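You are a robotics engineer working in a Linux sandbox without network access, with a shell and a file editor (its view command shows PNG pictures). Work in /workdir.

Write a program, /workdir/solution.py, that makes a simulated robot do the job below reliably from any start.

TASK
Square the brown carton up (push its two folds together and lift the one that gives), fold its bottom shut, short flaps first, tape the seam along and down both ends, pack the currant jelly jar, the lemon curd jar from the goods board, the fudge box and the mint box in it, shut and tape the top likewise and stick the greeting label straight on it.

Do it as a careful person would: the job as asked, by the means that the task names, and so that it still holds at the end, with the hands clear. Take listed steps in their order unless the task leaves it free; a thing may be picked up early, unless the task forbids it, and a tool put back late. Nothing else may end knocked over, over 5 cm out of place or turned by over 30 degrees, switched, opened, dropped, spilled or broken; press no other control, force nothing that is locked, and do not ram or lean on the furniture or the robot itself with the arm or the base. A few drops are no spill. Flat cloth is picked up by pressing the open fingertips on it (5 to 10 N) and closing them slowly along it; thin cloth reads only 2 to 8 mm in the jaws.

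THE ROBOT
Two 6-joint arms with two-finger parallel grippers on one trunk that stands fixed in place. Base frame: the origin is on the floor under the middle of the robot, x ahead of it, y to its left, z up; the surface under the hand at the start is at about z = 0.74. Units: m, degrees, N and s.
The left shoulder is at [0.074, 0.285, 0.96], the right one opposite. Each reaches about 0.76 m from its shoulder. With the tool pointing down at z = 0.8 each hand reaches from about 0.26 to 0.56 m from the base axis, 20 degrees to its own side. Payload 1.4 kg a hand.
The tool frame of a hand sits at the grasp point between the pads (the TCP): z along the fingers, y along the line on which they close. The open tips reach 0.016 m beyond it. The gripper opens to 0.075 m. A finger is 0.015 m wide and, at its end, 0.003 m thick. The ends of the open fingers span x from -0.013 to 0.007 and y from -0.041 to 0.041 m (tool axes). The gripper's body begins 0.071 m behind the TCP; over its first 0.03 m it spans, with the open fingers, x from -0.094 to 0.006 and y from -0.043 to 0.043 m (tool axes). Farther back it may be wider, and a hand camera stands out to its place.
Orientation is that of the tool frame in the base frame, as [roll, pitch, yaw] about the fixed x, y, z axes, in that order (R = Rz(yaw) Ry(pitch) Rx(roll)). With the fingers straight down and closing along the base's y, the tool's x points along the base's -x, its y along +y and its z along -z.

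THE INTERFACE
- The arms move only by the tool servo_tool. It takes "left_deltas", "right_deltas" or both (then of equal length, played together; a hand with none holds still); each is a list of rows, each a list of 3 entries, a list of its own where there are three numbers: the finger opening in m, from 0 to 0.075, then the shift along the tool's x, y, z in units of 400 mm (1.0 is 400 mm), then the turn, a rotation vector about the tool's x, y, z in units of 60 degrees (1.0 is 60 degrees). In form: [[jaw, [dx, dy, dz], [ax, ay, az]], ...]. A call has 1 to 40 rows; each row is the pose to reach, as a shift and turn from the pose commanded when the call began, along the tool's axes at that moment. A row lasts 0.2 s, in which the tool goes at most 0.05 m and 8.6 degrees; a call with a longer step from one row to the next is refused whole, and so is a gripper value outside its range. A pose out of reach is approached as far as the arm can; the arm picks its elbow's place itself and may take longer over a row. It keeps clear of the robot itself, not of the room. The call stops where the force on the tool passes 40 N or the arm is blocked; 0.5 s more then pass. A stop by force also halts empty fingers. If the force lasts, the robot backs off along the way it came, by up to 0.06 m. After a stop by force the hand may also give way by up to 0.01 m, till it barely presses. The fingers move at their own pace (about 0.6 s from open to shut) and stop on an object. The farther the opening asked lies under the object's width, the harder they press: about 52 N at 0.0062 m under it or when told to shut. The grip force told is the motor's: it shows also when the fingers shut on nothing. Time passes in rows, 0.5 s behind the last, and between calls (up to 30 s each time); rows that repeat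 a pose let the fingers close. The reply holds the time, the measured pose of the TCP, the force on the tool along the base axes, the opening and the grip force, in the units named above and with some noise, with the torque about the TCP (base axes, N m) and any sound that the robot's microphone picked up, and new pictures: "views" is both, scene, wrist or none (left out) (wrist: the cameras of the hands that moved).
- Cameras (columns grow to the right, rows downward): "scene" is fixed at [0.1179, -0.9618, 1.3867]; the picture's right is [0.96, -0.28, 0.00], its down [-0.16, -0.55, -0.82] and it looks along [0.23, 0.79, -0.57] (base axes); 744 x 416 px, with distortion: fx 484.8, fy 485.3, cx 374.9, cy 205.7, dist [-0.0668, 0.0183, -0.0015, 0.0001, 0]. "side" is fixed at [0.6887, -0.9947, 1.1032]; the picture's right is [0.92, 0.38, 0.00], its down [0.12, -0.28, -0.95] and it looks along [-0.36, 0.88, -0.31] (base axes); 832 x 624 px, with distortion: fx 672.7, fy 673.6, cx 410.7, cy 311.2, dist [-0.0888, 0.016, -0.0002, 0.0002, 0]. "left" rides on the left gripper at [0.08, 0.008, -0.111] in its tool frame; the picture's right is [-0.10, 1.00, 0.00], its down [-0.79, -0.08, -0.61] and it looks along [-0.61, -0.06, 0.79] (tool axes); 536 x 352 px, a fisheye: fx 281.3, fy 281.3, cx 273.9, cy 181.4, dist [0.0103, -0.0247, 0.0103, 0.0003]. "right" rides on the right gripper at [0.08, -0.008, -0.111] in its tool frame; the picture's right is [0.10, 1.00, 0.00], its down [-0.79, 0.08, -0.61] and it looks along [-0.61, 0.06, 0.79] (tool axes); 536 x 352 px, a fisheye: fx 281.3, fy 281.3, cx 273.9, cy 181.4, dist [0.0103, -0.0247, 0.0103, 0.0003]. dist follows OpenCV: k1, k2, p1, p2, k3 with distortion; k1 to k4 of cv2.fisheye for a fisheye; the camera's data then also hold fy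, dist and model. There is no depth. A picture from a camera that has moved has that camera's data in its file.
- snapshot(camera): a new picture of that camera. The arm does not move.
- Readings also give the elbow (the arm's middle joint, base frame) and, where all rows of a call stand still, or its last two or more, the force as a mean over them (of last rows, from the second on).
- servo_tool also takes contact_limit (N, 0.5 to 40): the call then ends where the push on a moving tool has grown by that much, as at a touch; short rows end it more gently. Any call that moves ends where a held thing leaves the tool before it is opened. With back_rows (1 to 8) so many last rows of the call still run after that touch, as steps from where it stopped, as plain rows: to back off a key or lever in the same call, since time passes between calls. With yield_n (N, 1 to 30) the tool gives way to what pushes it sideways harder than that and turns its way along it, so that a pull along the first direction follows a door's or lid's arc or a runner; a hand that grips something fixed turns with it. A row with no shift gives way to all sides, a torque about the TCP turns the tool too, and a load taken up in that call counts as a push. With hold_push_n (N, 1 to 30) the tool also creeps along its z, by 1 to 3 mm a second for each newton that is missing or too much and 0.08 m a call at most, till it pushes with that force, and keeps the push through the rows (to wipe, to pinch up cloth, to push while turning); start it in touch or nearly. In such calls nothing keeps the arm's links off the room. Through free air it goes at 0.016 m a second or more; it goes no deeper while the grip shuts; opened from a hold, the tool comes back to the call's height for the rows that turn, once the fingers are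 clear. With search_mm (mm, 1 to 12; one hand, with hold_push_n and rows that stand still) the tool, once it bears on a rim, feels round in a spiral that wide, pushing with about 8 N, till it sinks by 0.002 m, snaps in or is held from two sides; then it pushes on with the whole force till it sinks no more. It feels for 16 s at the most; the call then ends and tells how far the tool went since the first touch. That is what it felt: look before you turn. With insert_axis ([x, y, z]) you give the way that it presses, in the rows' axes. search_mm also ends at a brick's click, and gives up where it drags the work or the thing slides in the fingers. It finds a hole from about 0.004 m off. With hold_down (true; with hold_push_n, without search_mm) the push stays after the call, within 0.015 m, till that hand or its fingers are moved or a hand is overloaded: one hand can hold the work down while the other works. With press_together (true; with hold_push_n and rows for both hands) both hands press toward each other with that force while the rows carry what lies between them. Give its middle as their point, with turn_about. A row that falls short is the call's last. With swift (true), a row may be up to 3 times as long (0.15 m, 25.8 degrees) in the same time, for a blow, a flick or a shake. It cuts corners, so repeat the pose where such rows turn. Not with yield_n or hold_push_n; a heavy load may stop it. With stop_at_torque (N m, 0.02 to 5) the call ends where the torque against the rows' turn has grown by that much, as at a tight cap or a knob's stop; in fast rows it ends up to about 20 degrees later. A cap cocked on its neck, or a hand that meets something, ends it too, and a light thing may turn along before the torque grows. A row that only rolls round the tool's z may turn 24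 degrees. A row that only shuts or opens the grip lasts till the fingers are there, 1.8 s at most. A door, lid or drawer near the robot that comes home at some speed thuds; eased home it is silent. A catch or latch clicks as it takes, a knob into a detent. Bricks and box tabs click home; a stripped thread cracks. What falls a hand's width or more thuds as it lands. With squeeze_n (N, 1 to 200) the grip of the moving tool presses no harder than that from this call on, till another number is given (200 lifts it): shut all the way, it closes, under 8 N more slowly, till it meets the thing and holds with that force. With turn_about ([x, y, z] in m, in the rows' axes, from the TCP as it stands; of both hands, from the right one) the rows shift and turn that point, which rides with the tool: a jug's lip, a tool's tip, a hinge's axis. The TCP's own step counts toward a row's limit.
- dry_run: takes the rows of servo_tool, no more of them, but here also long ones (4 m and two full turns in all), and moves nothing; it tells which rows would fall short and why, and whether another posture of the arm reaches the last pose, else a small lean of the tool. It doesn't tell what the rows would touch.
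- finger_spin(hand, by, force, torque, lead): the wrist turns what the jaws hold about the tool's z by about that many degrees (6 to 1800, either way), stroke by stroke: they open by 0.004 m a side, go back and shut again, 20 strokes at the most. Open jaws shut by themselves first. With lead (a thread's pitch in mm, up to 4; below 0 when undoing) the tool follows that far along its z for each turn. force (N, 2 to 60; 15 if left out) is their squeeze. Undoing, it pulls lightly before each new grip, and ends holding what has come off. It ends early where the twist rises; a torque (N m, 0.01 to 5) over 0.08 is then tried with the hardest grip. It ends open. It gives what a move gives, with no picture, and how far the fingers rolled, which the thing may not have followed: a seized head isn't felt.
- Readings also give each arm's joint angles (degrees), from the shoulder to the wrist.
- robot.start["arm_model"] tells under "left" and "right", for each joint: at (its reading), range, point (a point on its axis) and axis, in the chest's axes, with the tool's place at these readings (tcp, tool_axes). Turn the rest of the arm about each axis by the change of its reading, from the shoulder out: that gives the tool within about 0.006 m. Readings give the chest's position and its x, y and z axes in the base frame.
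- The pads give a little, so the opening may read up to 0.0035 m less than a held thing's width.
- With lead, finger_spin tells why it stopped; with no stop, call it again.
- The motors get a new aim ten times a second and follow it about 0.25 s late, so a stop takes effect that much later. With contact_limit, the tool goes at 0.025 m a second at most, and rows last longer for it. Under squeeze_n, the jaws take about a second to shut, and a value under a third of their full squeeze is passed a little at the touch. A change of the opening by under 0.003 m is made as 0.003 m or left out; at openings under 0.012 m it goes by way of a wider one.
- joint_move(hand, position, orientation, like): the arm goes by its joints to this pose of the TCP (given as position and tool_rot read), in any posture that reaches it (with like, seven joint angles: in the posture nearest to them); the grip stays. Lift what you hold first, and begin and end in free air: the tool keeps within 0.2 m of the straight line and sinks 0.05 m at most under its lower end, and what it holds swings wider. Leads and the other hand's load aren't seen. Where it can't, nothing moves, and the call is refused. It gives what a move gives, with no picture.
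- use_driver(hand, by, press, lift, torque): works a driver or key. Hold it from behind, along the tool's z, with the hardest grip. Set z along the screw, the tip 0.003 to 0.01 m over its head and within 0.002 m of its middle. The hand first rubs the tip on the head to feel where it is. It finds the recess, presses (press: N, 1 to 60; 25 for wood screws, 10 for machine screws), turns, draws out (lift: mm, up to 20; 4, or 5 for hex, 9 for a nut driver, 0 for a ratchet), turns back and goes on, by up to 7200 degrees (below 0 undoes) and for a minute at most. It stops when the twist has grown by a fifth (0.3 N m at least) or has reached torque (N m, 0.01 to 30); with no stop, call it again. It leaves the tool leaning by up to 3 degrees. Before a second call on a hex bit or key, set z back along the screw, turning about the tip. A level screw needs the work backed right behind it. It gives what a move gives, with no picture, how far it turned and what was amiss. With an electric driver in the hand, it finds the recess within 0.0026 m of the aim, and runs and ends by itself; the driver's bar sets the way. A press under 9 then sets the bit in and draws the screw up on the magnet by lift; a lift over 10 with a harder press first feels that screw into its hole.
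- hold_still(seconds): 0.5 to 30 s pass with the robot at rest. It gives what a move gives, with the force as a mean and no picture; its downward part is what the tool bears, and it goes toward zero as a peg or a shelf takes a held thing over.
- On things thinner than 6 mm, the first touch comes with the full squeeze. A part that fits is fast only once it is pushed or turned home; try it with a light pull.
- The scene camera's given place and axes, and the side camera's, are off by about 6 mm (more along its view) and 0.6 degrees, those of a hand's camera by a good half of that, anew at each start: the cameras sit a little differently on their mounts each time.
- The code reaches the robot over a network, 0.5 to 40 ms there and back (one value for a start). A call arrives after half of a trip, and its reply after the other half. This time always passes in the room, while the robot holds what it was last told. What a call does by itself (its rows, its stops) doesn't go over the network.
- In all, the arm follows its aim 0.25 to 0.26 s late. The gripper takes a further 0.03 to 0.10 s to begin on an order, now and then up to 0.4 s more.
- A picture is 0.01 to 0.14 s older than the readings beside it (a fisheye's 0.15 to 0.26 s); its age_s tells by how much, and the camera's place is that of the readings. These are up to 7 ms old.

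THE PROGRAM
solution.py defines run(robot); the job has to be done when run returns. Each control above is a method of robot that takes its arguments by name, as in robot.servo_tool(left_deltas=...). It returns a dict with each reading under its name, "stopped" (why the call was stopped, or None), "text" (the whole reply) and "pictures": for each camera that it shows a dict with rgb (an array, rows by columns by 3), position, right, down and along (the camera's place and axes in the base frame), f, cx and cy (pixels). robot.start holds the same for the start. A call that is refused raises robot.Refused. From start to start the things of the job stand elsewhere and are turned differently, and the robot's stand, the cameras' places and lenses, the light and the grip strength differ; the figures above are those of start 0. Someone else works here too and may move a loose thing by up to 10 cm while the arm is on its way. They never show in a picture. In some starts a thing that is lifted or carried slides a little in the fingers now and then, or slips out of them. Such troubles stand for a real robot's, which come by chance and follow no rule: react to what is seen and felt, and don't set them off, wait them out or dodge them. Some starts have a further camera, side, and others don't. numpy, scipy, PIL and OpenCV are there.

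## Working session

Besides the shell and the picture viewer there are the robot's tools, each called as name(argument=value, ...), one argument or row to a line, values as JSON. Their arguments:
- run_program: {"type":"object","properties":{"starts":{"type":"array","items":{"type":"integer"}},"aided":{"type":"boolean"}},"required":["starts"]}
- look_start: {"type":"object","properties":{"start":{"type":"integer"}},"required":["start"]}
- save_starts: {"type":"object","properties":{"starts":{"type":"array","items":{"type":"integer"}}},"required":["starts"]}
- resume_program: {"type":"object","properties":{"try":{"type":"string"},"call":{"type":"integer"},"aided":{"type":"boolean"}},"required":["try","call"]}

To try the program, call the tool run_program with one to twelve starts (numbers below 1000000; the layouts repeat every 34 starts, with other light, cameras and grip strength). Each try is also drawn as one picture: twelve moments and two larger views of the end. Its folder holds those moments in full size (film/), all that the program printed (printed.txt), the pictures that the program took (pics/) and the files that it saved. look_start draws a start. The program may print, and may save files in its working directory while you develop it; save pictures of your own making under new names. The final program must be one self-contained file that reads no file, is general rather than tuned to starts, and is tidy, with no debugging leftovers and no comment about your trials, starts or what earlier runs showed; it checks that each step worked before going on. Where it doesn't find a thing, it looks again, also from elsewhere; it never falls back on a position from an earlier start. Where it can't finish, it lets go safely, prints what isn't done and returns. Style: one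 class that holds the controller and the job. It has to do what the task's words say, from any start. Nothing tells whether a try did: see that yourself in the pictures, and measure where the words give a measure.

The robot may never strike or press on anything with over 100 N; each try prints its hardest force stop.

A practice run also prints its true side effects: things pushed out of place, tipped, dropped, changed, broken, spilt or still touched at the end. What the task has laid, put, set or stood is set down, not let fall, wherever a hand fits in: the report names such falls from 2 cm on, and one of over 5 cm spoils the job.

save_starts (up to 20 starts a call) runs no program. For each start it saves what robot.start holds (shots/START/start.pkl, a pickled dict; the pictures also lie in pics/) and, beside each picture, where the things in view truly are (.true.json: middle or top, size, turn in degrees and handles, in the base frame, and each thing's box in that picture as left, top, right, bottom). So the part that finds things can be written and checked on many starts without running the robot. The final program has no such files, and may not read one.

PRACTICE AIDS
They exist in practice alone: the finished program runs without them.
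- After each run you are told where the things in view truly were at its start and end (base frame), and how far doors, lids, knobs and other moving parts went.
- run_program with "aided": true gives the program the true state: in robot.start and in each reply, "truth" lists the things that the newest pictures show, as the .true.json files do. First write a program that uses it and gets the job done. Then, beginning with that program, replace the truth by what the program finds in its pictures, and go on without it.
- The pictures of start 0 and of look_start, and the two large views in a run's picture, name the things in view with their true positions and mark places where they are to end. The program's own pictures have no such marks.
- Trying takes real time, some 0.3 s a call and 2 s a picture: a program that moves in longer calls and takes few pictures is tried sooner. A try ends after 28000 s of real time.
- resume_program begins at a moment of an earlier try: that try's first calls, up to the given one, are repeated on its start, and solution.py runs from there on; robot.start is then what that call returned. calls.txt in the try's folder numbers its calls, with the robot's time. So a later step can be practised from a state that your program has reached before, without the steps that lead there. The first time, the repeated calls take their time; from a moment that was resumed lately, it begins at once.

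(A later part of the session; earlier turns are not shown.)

```bash
cd /workdir; grep -nE "TROUBLE|\([0-9]\) \[|STOP|flat" runs/087_start69/log.txt | head -50 | cut -c1-220; cat src/70_square.py
```

```text
12:[29] 36s flat [451 -244 746] -97 err [-2 5 -0] [-0 0 0] shear 88/88 fit 0.00 
24:[41] 91s drag(2) [472 -269 746] -91 err [-4 4 -0] [-0 -0 -0] shear 88/88 fit 0.49 
41:[63] 126s pin_and_swing(2) [481 -247 746] -97 err [-3 6 -0] [-0 0 -0] shear 88/88 fit 0.49 
51:[74] 162s drag(2) [465 -267 746] -79 err [-2 5 -0] [-0 -0 0] shear 88/88 fit 0.58 
61:[85] 189s drag(2) [464 -266 746] -82 err [-4 6 -0] [-0 -0 -0] shear 88/88 fit 0.53 
71:[96] 218s drag(2) [464 -266 746] -82 err [-4 5 -0] [-0 -0 -0] shear 88/88 fit 0.50 
81:[107] 248s drag(2) [464 -266 746] -82 err [-4 6 -0] [-0 -0 -0] shear 88/88 fit 0.51 
91:[118] 278s drag(2) [464 -267 746] -82 err [-4 5 -0] [-0 -0 -0] shear 88/88 fit 0.51 
107:[140] 310s pin_and_swing(2) [470 -243 746] -87 err [-2 4 -0] [-0 -0 0] shear 88/88 fit 0.48 
117:[151] 344s drag(2) [469 -263 746] -91 err [-4 5 -0] [-0 -0 0] shear 88/88 fit 0.40 
127:[162] 366s drag(2) [490 -263 746] -90 err [-2 6 -0] [-0 -0 0] shear 88/88 fit 0.59 
145:[187] 406s pin_and_swing(2) [494 -252 746] -92 err [-2 6 -0] [-0 -0 -0] shear 88/88 fit 0.51 
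155:[198] 437s drag(2) [476 -273 746] -82 err [-3 4 -0] [-0 -0 -0] shear 88/88 fit 0.49 
165:[209] 462s drag(2) [477 -271 746] -81 err [-2 6 -0] [-0 -0 1] shear 88/88 fit 0.48 
175:[220] 492s drag(2) [478 -273 746] -83 err [-1 5 -0] [-0 -0 0] shear 88/88 fit 0.46 
185:[231] 518s drag(2) [577 -254 746] -82 err [-2 4 -0] [-0 -0 0] shear 88/88 fit 0.48 
198:[250] 551s pin_and_swing:1470 l[445 -217 744] e[1 -0 -1] o1/0 r0 w0.0 r[492 -426 793] e[0 0 -0] o0/0 r0 w0.0 STOP None
205:[258] 562s pin_and_swing(2) [582 -239 746] -85 err [-2 4 -0] [0 -0 -0] shear 88/88 fit 0.60 
206:[258] 562s TROUBLE squaring the carton RuntimeError('the carton does not open') ['square:1490']
216:[268] 584s recover(2) [583 -237 746] -85 err [-2 5 -0] [0 -0 0] shear 88/88 fit 0.52 
226:[279] 606s drag(2) [564 -255 746] -82 err [-1 7 -0] [-0 -0 0] shear 88/88 fit 0.55 
236:[290] 629s drag(2) [467 -275 746] -83 err [-1 5 -0] [-0 -0 0] shear 88/88 fit 0.54 
260:[320] 680s pin_and_swing(2) [465 -223 816] -84 err [-2 3 -0] [-0 -0 0] shear 15/15 fit 0.60 
273:[335] 720s carry(2) [410 -226 867] -23 err [-4 4 1] [0 -0 1] shear 9/9 fit 0.79 
285:[348] 748s carry(2) [416 -220 867] -48 err [-2 6 1] [0 -0 -1] shear 11/10 fit 0.74 
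297:[361] 786s fold(2) [421 -213 867] 128 err [-3 5 1] [0 -0 0] shear 2/3 fit 0.82 bl92/91
309:[377] 836s fold(2) [423 -211 867] 128 err [-0 4 1] [0 -0 1] shear 4/3 fit 0.84 br81/81 bl92/78
324:[396] 886s fold(2) [425 -213 867] 127 err [-2 5 1] [0 -0 -1] shear 4/3 fit 0.60 br84/84 bl84/89 bf46/44
337:[412] 933s fold(2) [427 -213 867] 129 err [-1 5 1] [0 -0 1] shear 4/2 fit 0.44 br84/88 bl84/88 bb40/45 bf46/40
423:[493] 1080s TROUBLE taping its bottom RuntimeError('the carton gives way under the roller') ['<lambda>:2363', 'tape:2065', 'lay_tape:2036', 'tape_wall:1987', '<genexpr>:1987', 'stamp:1965', 'bear:1958']
440:[510] 1117s recover(2) [455 -213 867] 140 err [1 3 1] [-0 0 0] shear 4/2 fit 0.53 br90/90 bl90/90 bb90/90 bf90/90
451:[524] 1145s shove(2) [422 -217 867] 133 err [-3 5 1] [0 -0 0] shear 4/2 fit 0.38 br90/90 bl90/90 bb90/90 bf90/90
524:[595] 1292s tape(2) [426 -218 867] 133 err [1 4 1] [0 -0 0] shear 4/2 fit 0.46 br90/90 bl90/90 bb90/90 bf90/90
536:[609] 1322s shove(2) [434 -219 867] 119 err [-3 5 1] [0 -0 0] shear 4/2 fit 0.52 br90/90 bl90/90 bb90/90 bf90/90
549:[625] 1360s turn_over(2) [470 -196 818] 118 err [-3 6 0] [0 0 -0] shear 4/2 fit 0.47 
562:[641] 1401s turn_over(2) [494 -181 793] 114 err [-3 7 0] [0 -0 -2] shear 4/2 fit 0.49 
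573:[655] 1434s shove(2) [436 -225 793] 125 err [-3 7 0] [-0 0 -0] shear 4/2 fit 0.62 
595:[682] 1491s lower_in(1) [437 -226 793] 125 err [-3 6 1] [0 -0 -0] shear 4/2 fit 0.46 
608:[695] 1515s pack(2) [436 -225 793] 125 err [-3 7 1] [0 -0 -0] shear 4/2 fit 0.56 
618:[707] 1544s lower_in(1) [436 -228 793] 126 err [-3 4 1] [0 -0 -0] shear 4/2 fit 0.52 
631:[722] 1574s pack(2) [435 -225 793] 125 err [-4 7 1] [0 -0 -0] shear 4/2 fit 0.60 
652:[746] 1632s lower_in(1) [437 -228 793] 126 err [-3 3 1] [-0 0 0] shear 4/2 fit 0.50 
665:[761] 1662s pack(2) [435 -225 793] 124 err [-4 7 1] [-0 -0 -1] shear 4/2 fit 0.51 
686:[781] 1714s lower_in(1) [435 -227 793] 125 err [-5 5 1] [0 -0 -0] shear 4/2 fit 0.53 
699:[795] 1742s pack(2) [435 -223 793] 124 err [-5 8 1] [-0 -0 -1] shear 4/2 fit 0.62 
711:[810] 1784s fold(2) [436 -225 793] 125 err [-2 6 0] [-0 0 -1] shear 2/2 fit 0.56 tl64/63
723:[826] 1842s fold(2) [435 -226 793] 125 err [-3 6 0] [-0 0 -1] shear 2/2 fit 0.73 tr79/78 tl64/63
738:[845] 1892s fold(2) [435 -226 793] 124 err [-2 6 1] [0 -0 -1] shear 2/2 fit 0.63 tr84/88 tl84/84 tb44/43
751:[860] 1936s fold(2) [439 -229 793] 125 err [-2 4 1] [-0 -0 0] shear 2/1 fit 0.69 tr84/87 tl84/87 tb44/42 tf45/44

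    # ------------------------------------------------------------------ squaring up

    def ground(self, frame):
        """A frame on the table at a lying carton's left fold: x toward its right fold, y toward its top."""
        fold = place(frame, self.wall("front", self.shear)[0][:3, 3] - LENGTH / 2 * EX)
        return pose(np.r_[fold[:2], TABLE], spin(2, heading(frame[:3, 0])))

    @staticmethod
    def fold_arc(ground, angles):
        """Where a fingertip meets the right fold as the right wall is raised."""
        angles = np.asarray(angles, float)
        return place(ground, [LENGTH, -0.106, 0] + WIDTH * spin(1, -angles)[..., 0]) + 0.001 * UP

    def room(self, points, but=("carton",)):
        """Least distance of points [..., point] from the things on the table."""
        others = [box for name, box in self.obstacles.items() if not name.startswith(but + ("table",))]
        return np.min([self.distance(points, box).min(-1) for box in others], 0)

    def plan_squaring(self, frame):
        """The left fingertip pins the strip of the front flap that sticks out, the right one swings the fold up."""
        ground = self.ground(frame)
        along, lean, tilt, roll = options([0.12, 0.1, 0.08], [36, 41], np.arange(-49, 22, 7), [0, 180])
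        axes = spin(1, tilt) @ spin(0, lean) @ DOWN @ spin(2, roll)
        corner = np.c_[np.where(axes[:, 2, 0] < 0, 0.006, -0.005), 0.003 * np.sign(axes[:, 1, 1]), TIP + 0 * lean]
        pins = pose(np.outer(along, EX), axes) @ pose(-corner)
        steps = np.stack([ground @ shifted(pins, [0, y, 0.007]) for y in (-0.143, -0.123)], 1)
        swept = block(ground @ pose([0.13, 0.008, 0.08]), [0.46, 0.25, 0.16])
        cost = 0.03 * (0.12 - along) + 0.00003 * np.abs(tilt) + 0.0003 * (lean - 36)
        pin, pin_worth = self.choose("left", steps, cost, 0.008, jaw=0, skip=FINGERTIPS, ignore=["carton"],
                                     other=False, extra=[swept])
        lean, tilt, roll = options([8, 16, 24], np.arange(-50, 51, 10), [90, -90])
        axes = ground[:3, :3] @ spin(0, tilt) @ spin(1, lean) @ DOWN @ spin(2, roll)
        arc = self.fold_arc(ground, [2, 2, 45, 90, 133]) + np.outer([0.015, 0, 0, 0, 0], ground[:3, 0])
        swing, swing_worth = self.stance("right", arc, axes, 0.00002 * np.abs(tilt) + 0.0001 * np.abs(lean - 16), 0.008,
                                         ignore=["carton"], other=self.solve("left", steps[pin, 1])[0])
        return SimpleNamespace(pin=pins[pin], corner=corner[pin], swing=swing, worth=min(pin_worth, swing_worth))

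    def squaring_place(self):
        """The nearest place for the flat carton at which it can be squared and then picked up."""
        frame = self.at["carton"]
        x, y, yaw = options(np.arange(-0.1, 0.17, 0.02), np.arange(-0.12, 0.13, 0.02), np.arange(-135, -74, 7.5))
        turn = wrap(yaw - heading(frame[:3, 0]))
        effort = np.r_[0, 0.03 + np.hypot(x, y) + 0.0015 * np.abs(turn)]
        moves, turn = np.vstack([0 * UP, np.c_[x, y, 0 * x]]), np.r_[0, turn]
        rim = lattice(np.linspace(-0.18, 0.18, 11), [0], np.linspace(-0.128, 0.128, 9))
        overbent = lattice([1 / 3, 2 / 3, 1], np.linspace(-0.12, 0.12, 7)) @ [[-0.1, -0.11, 0], [0, 0, 1]] - 0.18 * EX
        way = [pose(frame[:3, 3] + t * moves, spin(2, t * turn) @ frame[:3, :3]) for t in (0.25, 0.5, 0.75, 1)]
        frames, first = way[-1], min(self.room(place(frame, rim)), 0.015)
        slack = np.min([self.room(place(part, rim)) - first for part in way]
                       + [self.room(place(frames, overbent)) - 0.012, frames[:, 0, 3] - self.edge - 0.12], 0)
        rated = []
        for k in np.argsort(effort - 10 * np.minimum(slack, 0))[:150]:
            worth = min(slack[k] + 0.006, self.plan_squaring(frames[k]).worth)
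            if worth > 0:
                tube, shear, self.shear = self.sheared(frames[k], SPRUNG), self.shear, SPRUNG
                worth = min(worth, self.plan_carry(tube, self.work_places("bottom")).worth)
                self.shear = shear
            if worth > 0.004:
                return frames[k]
            rated.append((worth - 0.01 * effort[k], k))
        return frames[max(rated)[1]]

    def drag(self, target):
        """Slide the flat carton toward a frame under two pressing fingertips, turning it by 45 degrees at most."""
        frame = self.at["carton"]
        share = 45 / max(45, abs(wrap(heading(target[:3, 0]) - heading(frame[:3, 0]))))
        frames = [blend(frame, target, t) for t in np.linspace(0, share, 4)]
        spots = lattice(np.arange(-0.15, 0.16, 0.03), [-0.004], np.arange(-0.09, 0.1, 0.03))
        ways = np.stack([place(f, spots) for f in frames], 1)
        strain = {h: (np.abs(np.linalg.norm((ways - self.base[h])[..., :2], axis=-1) - 0.42).max(1) ** 2
                      + np.maximum(0.33 - ways[..., 0].min(1), 0)) for h in HANDS}
        apart = (ways[:, None, :, 1] - ways[None, :, :, 1]).min(-1)
        chosen = np.argmin(strain["left"][:, None] + strain["right"] + np.maximum(0.17 - apart, 0))
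        ways, tools, other = dict(zip(HANDS, ways[list(divmod(chosen, len(spots)))])), {}, False
        for hand in HANDS:
            axes, _ = self.stance(hand, ways[hand], cost=0.02 * STANCES[:, 2, 2], ignore=["carton"], other=other)
            tools[hand] = tip_at(ways[hand], axes)
            other = self.solve(hand, tools[hand])[0]
        self.make_way("left", tools["left"])
        for hand in HANDS:
            self.go(hand, shifted(tools[hand][0], 0.015 * UP), 0)
        self.line(*(tools[h][0] for h in HANDS), speed=0.02)
        self.lean(left=-7 * UP, right=-7 * UP)
        push = {h: [2.5 * unit(ways[h][k + 1] - ways[h][k] + 1e-9) - 7 * UP for k in (0, 1, 2, 2)] for h in HANDS}
        self.line(*(tools[h][1:] for h in HANDS), speed=0.04, push=push)
        self.lean(left=0 * UP, right=0 * UP)
        self.line(*(shifted(self.aimed(h), 0.04 * UP) for h in HANDS))
        self.inspect(frames[-1])

    def pin_and_swing(self, lift):
        """Open the lying carton past square, so that its creases set; give up where it slips or does not give."""
        frame = self.at["carton"]
        plan, ground, start = self.plan_squaring(frame), self.ground(frame), 90 - self.shear
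        right, top = ground[:3, 0], ground[:3, 1]

        def pin(y, z):
            return ground @ shifted(plan.pin, [0, y, z + lift])

        def fold(angles, away=0.0):
            return tip_at(self.fold_arc(ground, angles) + away * unit(2 * right + UP), plan.swing)

        self.make_way("right", fold(start))
        self.go("right", shifted(fold(start, 0.025), 0.03 * UP), 0)
        self.go("left", pin(-0.143, 0.022), 0)
        self.line(left=pin(-0.14, 0.007), speed=0.03)
        self.settle("left", within=0.001)
        self.line(left=pin(-0.118, 0.008), speed=0.02, hold=1)
        self.bearing["left"] = plan.corner
        self.line(left=pin(-0.118, 0.005 - lift), speed=0.02, push={"left": -3 * UP})
        self.lean(left=-12 * UP)
        seen, fit = self.size_up([self.snap(h) for h in HANDS], shifted(frame, 0.003 * top), 0.01)
        if fit > SURE:
            frame, ground = seen, self.ground(seen)
        self.line(right=shifted(fold(start), 0.012 * right), speed=0.04)
        self.settle("right")
        self.line(right=fold(start), speed=0.02)
        reached = start
        for angle in [start] + [a for a in (10, 20, 35, 55, 75, 95, 115, 133) if a > start + 4]:
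            out, onward = (ground[:3, :3] @ spin(1, -angle)).T[[0, 2]]
            force = (np.interp(angle, [0, 90, 110], [-7, -3, 0]) * out
                     + np.interp(angle, [2, 20, 90], [0, 4, 3]) * onward)
            went = self.line([self.aimed("left")], [fold(angle)], speed=0.06, hold=3 if angle == start else 1,
                             push={"right": force, "left": -12 * UP - (force @ right) * right})
            if not went or np.linalg.norm(self.miss("right")) > 0.03 or self.miss("right") @ out < -0.013:
                break
            reached = angle
        back = np.linspace(reached, max(reached - 48, start), 4)[1:]
        self.line(right=fold(back), speed=0.08, push={"right": [0 * UP] * 3})
        self.line(right=fold(back[-1], 0.04))
        self.lean(left=0 * UP)
        self.line(left=shifted(self.aimed("left"), 0.02 * UP - 0.015 * top), speed=0.05)
        self.bearing["left"] = TIP * UP
        shear = min(self.shear, 148 - reached)
        frame, self.shear = self.sheared(frame, shear), shear
        self.inspect(frame, slack=21)

    def square(self):
        """Open the flat carton into a tube, pinning it a little higher or lower each time that it fails."""
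        lifts = [0, -0.002, 0.002, -0.004]
        while self.shear >= 28:
            if not lifts:
                raise RuntimeError("the carton does not open")
            for stroke in range(5 if self.shear > 80 else 0):
                target = self.squaring_place()
                if np.abs(target - self.at["carton"]).max() < 0.001:
                    break
                self.drag(target)
            self.pin_and_swing(lifts.pop(0))
```

```bash
cd /workdir; cat src/00_head.py src/20_move.py
```

```text
"""Erect, tape, pack, seal and label a carton with a two-armed robot.

All planning is done in true base coordinates. The joint readings carry constant offsets, which are
measured from overlapping pictures at the outset and are taken out of every reading and command.
"""
import itertools
import re
from types import SimpleNamespace

import cv2
import numpy as np
from scipy import sparse
from scipy.linalg import block_diag
from scipy.spatial.transform import Rotation

HANDS = ("left", "right")
SIDE = {"left": -1.0, "right": 1.0}
MATE = {"left": "right", "right": "left"}
TABLE = 0.74
EX, EY, UP = np.eye(3)
DOWN = np.diag([-1.0, 1.0, -1.0])

# The arm: link lengths (m), the forearm's crook, the TCP seen from the wrist's centre, joint ranges.
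UPPER_ARM, FOREARM, WRIST, CROOK = 0.264, 0.2522, 0.074, np.radians(13.76)
SHOULDER_OUT, SHOULDER_Z = 0.02, 0.96
WRIST_TO_TCP = np.array([0.044, 0.0, 0.1662])
JOINT_RANGE = np.radians([[-148, 173], [-88, 118], [2, 175], [-88, 88], [2, 178], [-118, 118]])
WORKING_RANGE = np.radians([[-110, 120], [-88, 118], [30, 175], [-88, 88], [12, 168], [-118, 118]])
JOINT_STIFFNESS = np.array([80.0, 80.0, 80.0, 10.0, 10.0, 10.0])
JOINT_FLEX = np.radians([0.0, 0.04, 0.04, 0.45, 0.9, 0.0])
JOINT_PLAY = np.radians([0.13, 0.04, 0.02, 0.02, 0.04, 0.03])
JOINT_LAG = np.radians([0.17, 0.45, 0.43, 0.33, 0.3, 0.3])
GREATEST_LEAD = np.array([0.082, np.radians(13.3)])
TIP, FINGERTIPS = 0.015, 14
ARM_DOUBT = np.r_[np.radians([1.5, 0.6, 0.6, 3, 3, 4]), [0.01] * 3, [0.015] * 3, [0.003, 0.003, 0.006], [0.005] * 3]
FIXED_DOUBT = np.array([0.008, 0.008, 0.015] + [0.012] * 3)
VIEW_DOUBT = np.array([0.0007] * 3 + [0.002] * 3)
OPEN = 0.075

REST = {"left": (-25, 5, 100, 55, 90, 0), "right": (-35, 5, 100, 55, 90, 0)}

# Postures (degrees) high over the table whose pictures overlap and tell the joints' offsets apart.
SURVEY = {
    "left": [(46, 22, 110, 69, 131, 6), (32, 29, 80, 73, 113, -91), (31, 22, 94, 48, 81, -92),
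             (40, 10, 133, -16, 111, -95), (26, -20, 97, 74, 123, -64), (-33, 22, 116, 76, 45, -11),
             (21, 31, 87, 71, 85, 96), (37, -22, 110, 66, 57, 71), (13, 5, 138, -10, 71, 94)],
    "right": [(-35, 13, 128, 6, 47, 68), (-11, 33, 94, 68, 46, 89), (-15, 33, 82, 70, 101, 87),
              (-21, 25, 107, 76, 50, -22), (58, -32, 107, 76, 89, 91), (-19, -24, 103, 73, 120, -70),
              (-2, 12, 134, -11, 133, -76), (21, 7, 126, 12, 131, -91), (16, 33, 75, 70, 115, -84)],
}


def unit(v):
    v = np.asarray(v, float)
    return v / np.linalg.norm(v, axis=-1, keepdims=True)


def rotation(vector):
    return Rotation.from_rotvec(np.asarray(vector, float)).as_matrix()


def rotvec(matrix):
    return Rotation.from_matrix(matrix).as_rotvec()


def spin(axis, degrees):
    """Rotation about coordinate axis 0, 1 or 2; degrees may be an array."""
    a = np.radians(degrees)
    out = np.zeros(np.shape(a) + (3, 3))
    i, j = (axis + 1) % 3, (axis + 2) % 3
    out[..., axis, axis] = 1
    out[..., i, i] = out[..., j, j] = np.cos(a)
    out[..., j, i] = np.sin(a)
    out[..., i, j] = -np.sin(a)
    return out


def pose(position=(0, 0, 0), matrix=np.eye(3)):
    position, matrix = np.asarray(position, float), np.asarray(matrix, float)
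    out = np.zeros(np.broadcast_shapes(position.shape[:-1], matrix.shape[:-2]) + (4, 4))
    out[..., :3, :3], out[..., :3, 3], out[..., 3, 3] = matrix, position, 1
    return out


def inverse(frame):
    return np.linalg.inv(frame)


def place(frame, points):
    """Points given in a frame, or in each of several frames, in the parent frame."""
    points = np.asarray(points, float)
    shift = frame[..., :3, 3] if points.ndim == 1 else frame[..., None, :3, 3]
    return points @ np.swapaxes(frame[..., :3, :3], -1, -2) + shift


def shifted(frame, by):
    out = np.array(frame)
    out[..., :3, 3] += by
    return out


def backed(tool, by):
    """Tool poses drawn back along their fingers."""
    return shifted(tool, -by * tool[..., :3, 2])


def blend(a, b, t):
    turn = rotation(rotvec(b[:3, :3] @ a[:3, :3].T) * t)
    return pose(a[:3, 3] + (b[:3, 3] - a[:3, 3]) * t, turn @ a[:3, :3])


def aim(z, x):
    """Tool axes with the fingers along z and the flat side as near to x as that allows."""
    z = unit(z)
    y = unit(np.cross(z, x))
    return np.stack([np.cross(y, z), y, np.broadcast_to(z, y.shape)], -1)


def attitude(yaw=0.0, pitch=0.0, roll=0.0, lean=0.0):
    """Tool axes: fingers down, pitched toward the heading yaw, leaned sideways, rolled about themselves."""
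    return spin(2, yaw) @ spin(1, -np.asarray(pitch)) @ spin(0, lean) @ DOWN @ spin(2, roll)


def tip_at(point, axes):
    """Tool pose that has the fingertips at a point."""
    return pose(np.asarray(point, float) - TIP * axes[..., 2], axes)


def heading(v):
    return np.degrees(np.arctan2(v[1], v[0]))


def wrap(degrees, period=360.0):
    return (degrees + period / 2) % period - period / 2


def options(*values):
    """All combinations of some values, one array for each."""
    return np.array(np.meshgrid(*values, indexing="ij"), float).reshape(len(values), -1)


def lattice(*values):
    return options(*values).T


def block(frame, size, rounding=0.0, seamless=()):
    """A box about a frame, its upright edges rounded; at its seamless ends (1, -1 along z) no edge shows."""
    return SimpleNamespace(frame=frame, half=np.asarray(size, float) / 2, rounding=rounding, seamless=seamless)


def brick(centre, size):
    return block(pose(centre), size)


def disc(centre, diameter, height):
    return block(pose(centre), [diameter, diameter, height], diameter / 2)


STANCES = attitude(*options(np.arange(-180, 180, 15), np.arange(5, 66, 10), np.arange(-180, 180, 30)))

# A colour has a hue where its tones, less those of the table's wood, give over 1 with these weights.
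HUES = {"red": (3.3, 0, 0), "yellow": (0, -2.5, 0), "green": (-2.5, -1.5, 0), "blue": (-0.8, 1.6, 0),
        "white": (0, 1.5, 3)}
JAR = [disc([0, 0, 0.035], 0.0515, 0.0705), disc([0, 0, 0.071], 0.044, 0.002)]
BOX = [brick([0, 0, 0.021], [0.05, 0.07, 0.042]), brick([0, 0, 0.0418], [0.042, 0.034, 0.0006])]
BOARD = 0.008
ROLLER, ROLLER_RADIUS = np.array([0.1055, -0.06, 0.029]), 0.013
GUN_BALLS = np.array([(0.028 * np.cos(a), 0.028 * np.sin(a), 0.029, 0.03) for a in np.radians(np.arange(0, 360, 60))]
                     + [(0.065, -0.035, 0.029, 0.03), (0.1055, -0.06, 0.042, 0.015), (0.1055, -0.06, 0.016, 0.015)]
                     + [(x, -0.025, 0.029, 0.02) for x in (-0.12, -0.15, -0.175)])

# Each thing's parts about the middle of its foot, points of a telling hue, and the turn that leaves it alike.
SHAPES = {
    "tape gun": ([disc([0, 0, 0.029], 0.108, 0.048), disc([0, 0, 0.029], 0.074, 0.051),
                  disc(ROLLER, 0.026, 0.052), brick([-0.124, -0.025, 0.029], [0.127, 0.021, 0.031])],
                 [("red", (0.022, 0, 0.055)), ("red", (-0.022, 0, 0.055)), ("red", (-0.125, -0.025, 0.04))], 360),
    "label": ([brick([0, 0, 0.0745], [0.114, 0.076, 0.001])],
              [("red", (0.047, 0.031, 0.075)), ("white", (0.028, 0, 0.075)), ("white", (-0.032, 0, 0.075))], 180),
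    "fudge box": (BOX, [("green", (0, 0.026, 0.04)), ("green", (0, -0.026, 0.04))], 180),
    "mint box": (BOX, [("blue", (0, 0.026, 0.04)), ("blue", (0, -0.026, 0.04))], 180),
    "currant jelly jar": (JAR, [("red", (0, 0, 0.02))], 0),
    "lemon curd jar": (JAR, [("yellow", (0, 0, 0.025))], 0),
    "goods board": ([brick([0, 0, BOARD / 2], [0.18, 0.18, BOARD])], [], 90),
}
GOODS = ("currant jelly jar", "lemon curd jar", "fudge box", "mint box")

# A jar's own frame when it lies with its lid toward y, and the other shapes that the goods may show after a fall.
LYING = pose([0, -0.036, 0.026], spin(0, -90))
LYING_JAR = [block(LYING @ pose([0, 0, 0.038]), [0.0515, 0.001, 0.068], seamless=(1, -1)),
             block(LYING @ pose([0, 0, 0.015], DOWN), [0.048, 0.048, 0.028], 0.024),
             block(LYING @ pose([0, 0, 0.065], DOWN), [0.0515, 0.0515, 0.012], 0.0257),
             block(LYING @ pose([0, 0, 0.065]), [0.0515, 0.0515, 0.012], 0.0257)]
LYING_PLAN = [brick([0, 0, 0.03], [0.0515, 0.072, 0.001])]
TIPPED = {name: [(LYING_JAR, [(hue, (0, -0.026, 0.04))], 180)] for name, hue in zip(GOODS[:2], ("red", "yellow"))}
TIPPED.update({name: [([brick([0, 0, z / 2], [x, y, z])], [(hue, (k * x, k * y, z)) for k in (0.4, -0.4)], 180)
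                      for x, y, z in ((0.05, 0.042, 0.07), (0.042, 0.07, 0.05))]
               for name, hue in zip(GOODS[2:], ("green", "blue"))})

# The hand just fits into the carton, upright and with its camera outside. For each of the goods: the hand's place in
# the carton's frame, its camera's heading, its lean, and how far off the middle it holds the thing.
SLOTS = dict(zip(GOODS, [(-0.071, 0.001, 177, 0, 0), (-0.01, 0.041, 107, 0, 0),
                         (0.076, -0.027, 0, -17, 0.015), (0.068, 0.023, 0, 14, 0.006)]))

# The carton's frame: x along the seam toward the right wall, y toward the front wall, z toward the top.
LENGTH, WIDTH, CARD, FLAP = 0.21, 0.15, 0.0035, 0.076
HINGE = {"left": 0.047, "right": 0.047, "front": 0.0515, "back": 0.0515}
OPPOSITE = {"left": "right", "right": "left", "front": "back", "back": "front"}
ENDS = {"bottom": -1, "top": 1}

# The walls' shear from square (degrees), and how far an open and a shut end lie from the carton's middle.
FLAT, SPRUNG, RELAXED = 88.0, 15.0, 7.0
RIM, SHUT = 0.127, 0.0528

# A short flap is bent gripped up to this angle, and a bent flap is held for so many seconds.
GRIPPED, SETTING_TIME = 55, 15

# How well a shape's edges must fit a picture's.
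LIKELY, SURE = 0.33, 0.45

# Taping: the left hand's forces, the roller's places along the seam, the gun's leans, and the depths down each end.
HOLDING, STEADYING = 8.5, 12.0
SEAM_END, END_WALL, FIRST_LEAN, LAST_LEAN = 0.097, LENGTH / 2 + CARD + ROLLER_RADIUS, 15, 50
TAIL = (-0.012, -0.031, -0.048)

# Where, with either end up, and at what heading of the seam both arms reach the carton best and keep apart.
WORK_PLACE, WORK_HEADING = {"bottom": (0.43, -0.145), "top": (0.445, -0.195)}, {"bottom": 138, "top": 131}


class CartonPacker:
    """The controller and the job."""

    def __init__(self, robot):
        self.robot = robot
        self.reply = robot.start
        self.base = {h: np.array([0.06, -0.3 * SIDE[h], 0.0]) for h in HANDS}
        self.offset = {h: np.zeros(6) for h in HANDS}
        self.stand = {h: np.eye(4) for h in HANDS}
        self.load = {h: None for h in HANDS}
        self.sense = {h: np.zeros(6) for h in HANDS}
        self.push = {h: np.zeros(3) for h in HANDS}
        self.bearing = {h: TIP * UP for h in HANDS}
        self.sent = {h: self.read_pose(h) for h in HANDS}
        self.goal = {h: self.joints(h) for h in HANDS}
        self.trim = {h: np.zeros(6) for h in HANDS}
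        self.jaw = {h: OPEN for h in HANDS}
        self.sounds = []
        self.mount = {}
        self.fixed = {}
        self.wood = {}
        self.at = {}
        self.shapes = dict(SHAPES)
        self.packed = ()
        self.tacked = ()
        self.strips = ()
        self.taped = ()
        self.fallen = None
        self.gun_home = None
        self.gun_marks = None
        self.shear = FLAT
        self.bends = {key: 0.0 for key in itertools.product(ENDS, HINGE)}
        self.obstacles = {
            "table": block(pose([0.6, 0, TABLE - 0.1]), [0.9, 2.0, 0.2]),
            "plate": block(pose([0.04, 0, 0.851]), [0.264, 1.0, 0.076]),
            "left shoulder": block(pose(self.base["left"] + 0.92 * UP), [0.15, 0.15, 0.16], 0.075),
            "right shoulder": block(pose(self.base["right"] + 0.92 * UP), [0.15, 0.15, 0.16], 0.075),
            "mast": block(pose([0.0, 0, 1.3]), [0.07, 0.07, 0.9], 0.035),
        }

    # ------------------------------------------------------------------ motion

    def command(self, hand, q):
        """The pose to send so that the soft arm comes to rest at the true joint angles q."""
        lead = self.burden(hand, q) / JOINT_STIFFNESS
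        strain = np.linalg.norm((self.jacobian(hand, q) @ lead).reshape(2, 3), axis=1) / GREATEST_LEAD
        q = (q - self.offset[hand] - self.give(hand, q) + self.trim[hand] + JOINT_LAG * self.sense[hand]
             + lead / max(1, *strain))
        q = np.clip(q, JOINT_RANGE[:, 0] + 0.01, JOINT_RANGE[:, 1] - 0.01)
        return inverse(self.stand[hand]) @ self.forward(hand, q)

    def play(self, paths, hold=0, push=None, **options):
        """Run joint paths of equal length, a row for each entry; False if the robot stopped short.

        push gives for each hand the force (N) that it is to exert by the end, or a list of forces along the way.
        """
        rows = {}
        for hand, path in paths.items():
            rows[hand], last = [], self.goal[hand]
            forces = np.vstack([self.push[hand], (push or {}).get(hand, self.push[hand])])
            for k, q in enumerate(list(path) + [path[-1]] * hold):
                at = (len(forces) - 1) * (k + 1) / len(path)
                self.push[hand] = np.array([np.interp(at, np.arange(len(forces)), part) for part in forces.T])
                self.sense[hand] = np.clip(self.sense[hand] + (q - last) / JOINT_LAG, -1, 1)
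                rows[hand].append(self.command(hand, q))
                last = q
        if not self.send(rows, **options):
            return False
        for hand, path in paths.items():
            self.goal[hand] = path[-1]
        return True

    def send(self, rows, last_jaw=None, **options):
        """Run rows of commanded poses; with last_jaw the fingers change their opening only at the end."""
        rows = self.thinned(rows)
        count = len(next(iter(rows.values())))
        size = -(-count // -(-count // 40))
        for first in range(0, count, size):
            deltas = {}
            for hand, poses in rows.items():
                local = inverse(self.sent[hand]) @ np.array(poses[first:first + size])
                deltas[hand + "_deltas"] = []
                for k, step in enumerate(local, first):
                    if last_jaw is not None and k >= count - 3:
                        self.jaw[hand] = last_jaw
                    shift, turn = step[:3, 3] / 0.4, np.degrees(rotvec(step[:3, :3])) / 60
                    deltas[hand + "_deltas"].append([float(self.jaw[hand]), shift.tolist(), turn.tolist()])
            self.reply = self.robot.servo_tool(**deltas, **options)
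            for line in re.findall("heard: (.*)", self.reply["text"]):
                self.sounds += re.findall("[a-z]+", line)
            for hand in (h for h in HANDS if self.load[h] is not None):
                if (self.width(hand) < 0.6 * self.load[hand].width - 0.0005
                        or f"({hand} hand): the held thing left" in str(self.reply["stopped"])):
                    self.lose(hand)
            if self.reply["stopped"] or "out of reach" in self.reply["text"]:
                self.resync(HANDS if self.reply["stopped"] else rows)
                return False
            for hand in rows:
                self.sent[hand] = rows[hand][first:first + size][-1]
        return True

    def lose(self, hand):
        """A thing has slipped out of a hand: it is to be looked for below."""
        load, self.load[hand] = self.load[hand], None
        frame = self.tool(hand) @ load.frame
        self.resync(HANDS)
        self.fallen = load.name, hand
        self.note(load.name, self.resting(frame) if load.name == "carton" else self.grounded(load.name, frame))
        raise RuntimeError(f"the {load.name} has slipped out of the {hand} hand")

    def thinned(self, rows):
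        """The same rows with more put in wherever a step is longer than the robot takes."""
        out = {hand: [] for hand in rows}
        last = {hand: self.sent[hand] for hand in rows}
        for step in zip(*rows.values()):
            step = dict(zip(rows, step))
            count = max(self.row_count(last[hand], step[hand], 0.245, 42) for hand in rows)
            for hand in rows:
                out[hand] += [blend(last[hand], step[hand], (i + 1) / count) for i in range(count)]
            last = step
        return out

    @staticmethod
    def row_count(a, b, speed, turn_speed):
        shift = np.linalg.norm(b[:3, 3] - a[:3, 3]) / speed
        turn = np.degrees(np.linalg.norm(rotvec(b[:3, :3] @ a[:3, :3].T))) / turn_speed
        return max(1, int(np.ceil(max(shift, turn) / 0.2 - 1e-6)))

    def resync(self, hands):
        """After a stop the robot's aim is unknown: set it anew where the arms have come to rest."""
        for hand in hands:
            self.push[hand], self.trim[hand], self.sense[hand] = np.zeros(3), np.zeros(6), np.zeros(6)
            self.goal[hand] = self.joints(hand)
            anew = self.sent[hand] = self.command(hand, self.goal[hand])
            angles = Rotation.from_matrix(anew[:3, :3]).as_euler("xyz", degrees=True).tolist()
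            try:
                self.reply = self.robot.joint_move(hand=hand, position=anew[:3, 3].tolist(), orientation=angles,
                                                   like=list(self.reply[hand + "_joint angles"]))
            except self.robot.Refused:
                self.sent[hand] = self.read_pose(hand)

    def line(self, left=None, right=None, speed=0.1, turn_speed=35, **options):
        """Move through tool poses in straight pieces; given both, the hands keep in step."""
        stops = {h: np.reshape(p, (-1, 4, 4)) for h, p in zip(HANDS, (left, right)) if p is not None}
        paths, last = {h: [] for h in stops}, {h: self.aimed(h) for h in stops}
        for step in zip(*stops.values()):
            step = dict(zip(stops, step))
            count = max(self.row_count(last[h], step[h], speed, turn_speed) for h in stops)
            for h in stops:
                q, margin = self.solve(h, np.array([blend(last[h], step[h], (i + 1) / count) for i in range(count)]))
                if margin.min() < -6:
                    raise RuntimeError(f"a place is out of the {h} arm's reach")
                paths[h] += list(q)
            last = step
        return self.play(paths, **options)

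    @staticmethod
    def feasible(plan, what):
        if plan.worth < -0.05:
            raise RuntimeError(f"the arms cannot {what}")
        return plan

    def sweep(self, corners, speed=0.22, **options):
        """Move one or both arms through joint-space corners."""
        paths = {}
        for hand, points in corners.items():
            q = np.vstack([np.linspace(a, b, 30)[1:] for a, b in zip(points, points[1:])])
            q = np.vstack([points[0], q])
            tools = self.forward(hand, q)
            shift = np.linalg.norm(np.diff(tools[:, :3, 3], axis=0), axis=1) / speed
            turn = np.linalg.norm(rotvec(tools[1:, :3, :3] @ np.swapaxes(tools[:-1, :3, :3], 1, 2)), axis=1) / 0.68
            paths[hand] = (q, np.r_[0, np.cumsum(np.maximum(shift, turn) + 1e-9)])
        count = int(max(clock[-1] for _, clock in paths.values()) / 0.2) + 1
        return self.play({hand: np.array([np.interp(np.linspace(0, clock[-1], count + 1)[1:], clock, q[:, j])
                                          for j in range(6)]).T for hand, (q, clock) in paths.items()}, **options)

    def go(self, hand, tool, jaw=None, speed=0.22, hold=0, **options):
        """Bring a hand to a pose by a way that keeps clear of all obstacles."""
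        target, margin = self.solve(hand, tool)
        if margin < -2:
            raise RuntimeError(f"a place is out of the {hand} arm's reach")
        widest = self.jaw[hand] if jaw is None else max(jaw, self.jaw[hand])
        corners = self.route(hand, target, jaw=widest, **options)
        self.trim[hand] = np.zeros(6)
        if not self.sweep({hand: corners}, speed, hold=2 if jaw not in (None, self.jaw[hand]) else hold, last_jaw=jaw):
            raise RuntimeError(f"the {hand} arm was stopped on its way")

    def settle(self, *hands, within=0.002, tries=2):
        """Shake the joints' friction out of free hands until they stand where they were asked to."""
        for attempt in range(tries):
            off = [h for h in hands if np.linalg.norm(self.miss(h)) > within]
            if not off:
                return
            rows = {}
            for hand in off:
                self.trim[hand] += 0.6 * (self.goal[hand] - self.joints(hand)) * (attempt > 0)
                way = np.where(self.sense[hand] < 0, -1, 1)
                self.sense[hand] = np.zeros(6)
                rows[hand] = [self.command(hand, self.goal[hand] - size * way * JOINT_LAG)
                              for size in (2.3, -2.3, 1.8, -1.5, 1.2, -1.0, 0)]
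            self.send(rows)

    def lean(self, rows=4, **push):
        """Let standing hands exert forces."""
        return self.play({hand: [self.goal[hand]] * rows for hand in push}, push=push)

    def miss(self, hand):
        """How far the point that bears on the work stands from where it was asked to."""
        return place(self.tool(hand), self.bearing[hand]) - place(self.aimed(hand), self.bearing[hand])

    def grip(self, hand, jaw, rows=4, **options):
        self.jaw[hand] = jaw
        self.play({hand: [self.goal[hand]]}, hold=rows - 1, **options)
        return self.width(hand)

    def rest(self, *hands):
        """Take hands out of the way, high on their own sides."""
        for hand in hands:
            self.go(hand, self.forward(hand, np.radians(REST[hand])))

    def make_way(self, hand, tools):
        """Send the other arm to rest if it stands near poses that this one is to take."""
        if self.apart(hand, *self.arm_balls(hand, self.solve(hand, tools)[0])).min() < 0.06:
            self.rest(MATE[hand])

    def point(self, hand, local=TIP * UP):
        """Where a point of the tool is now."""
        return place(self.tool(hand), local)
```

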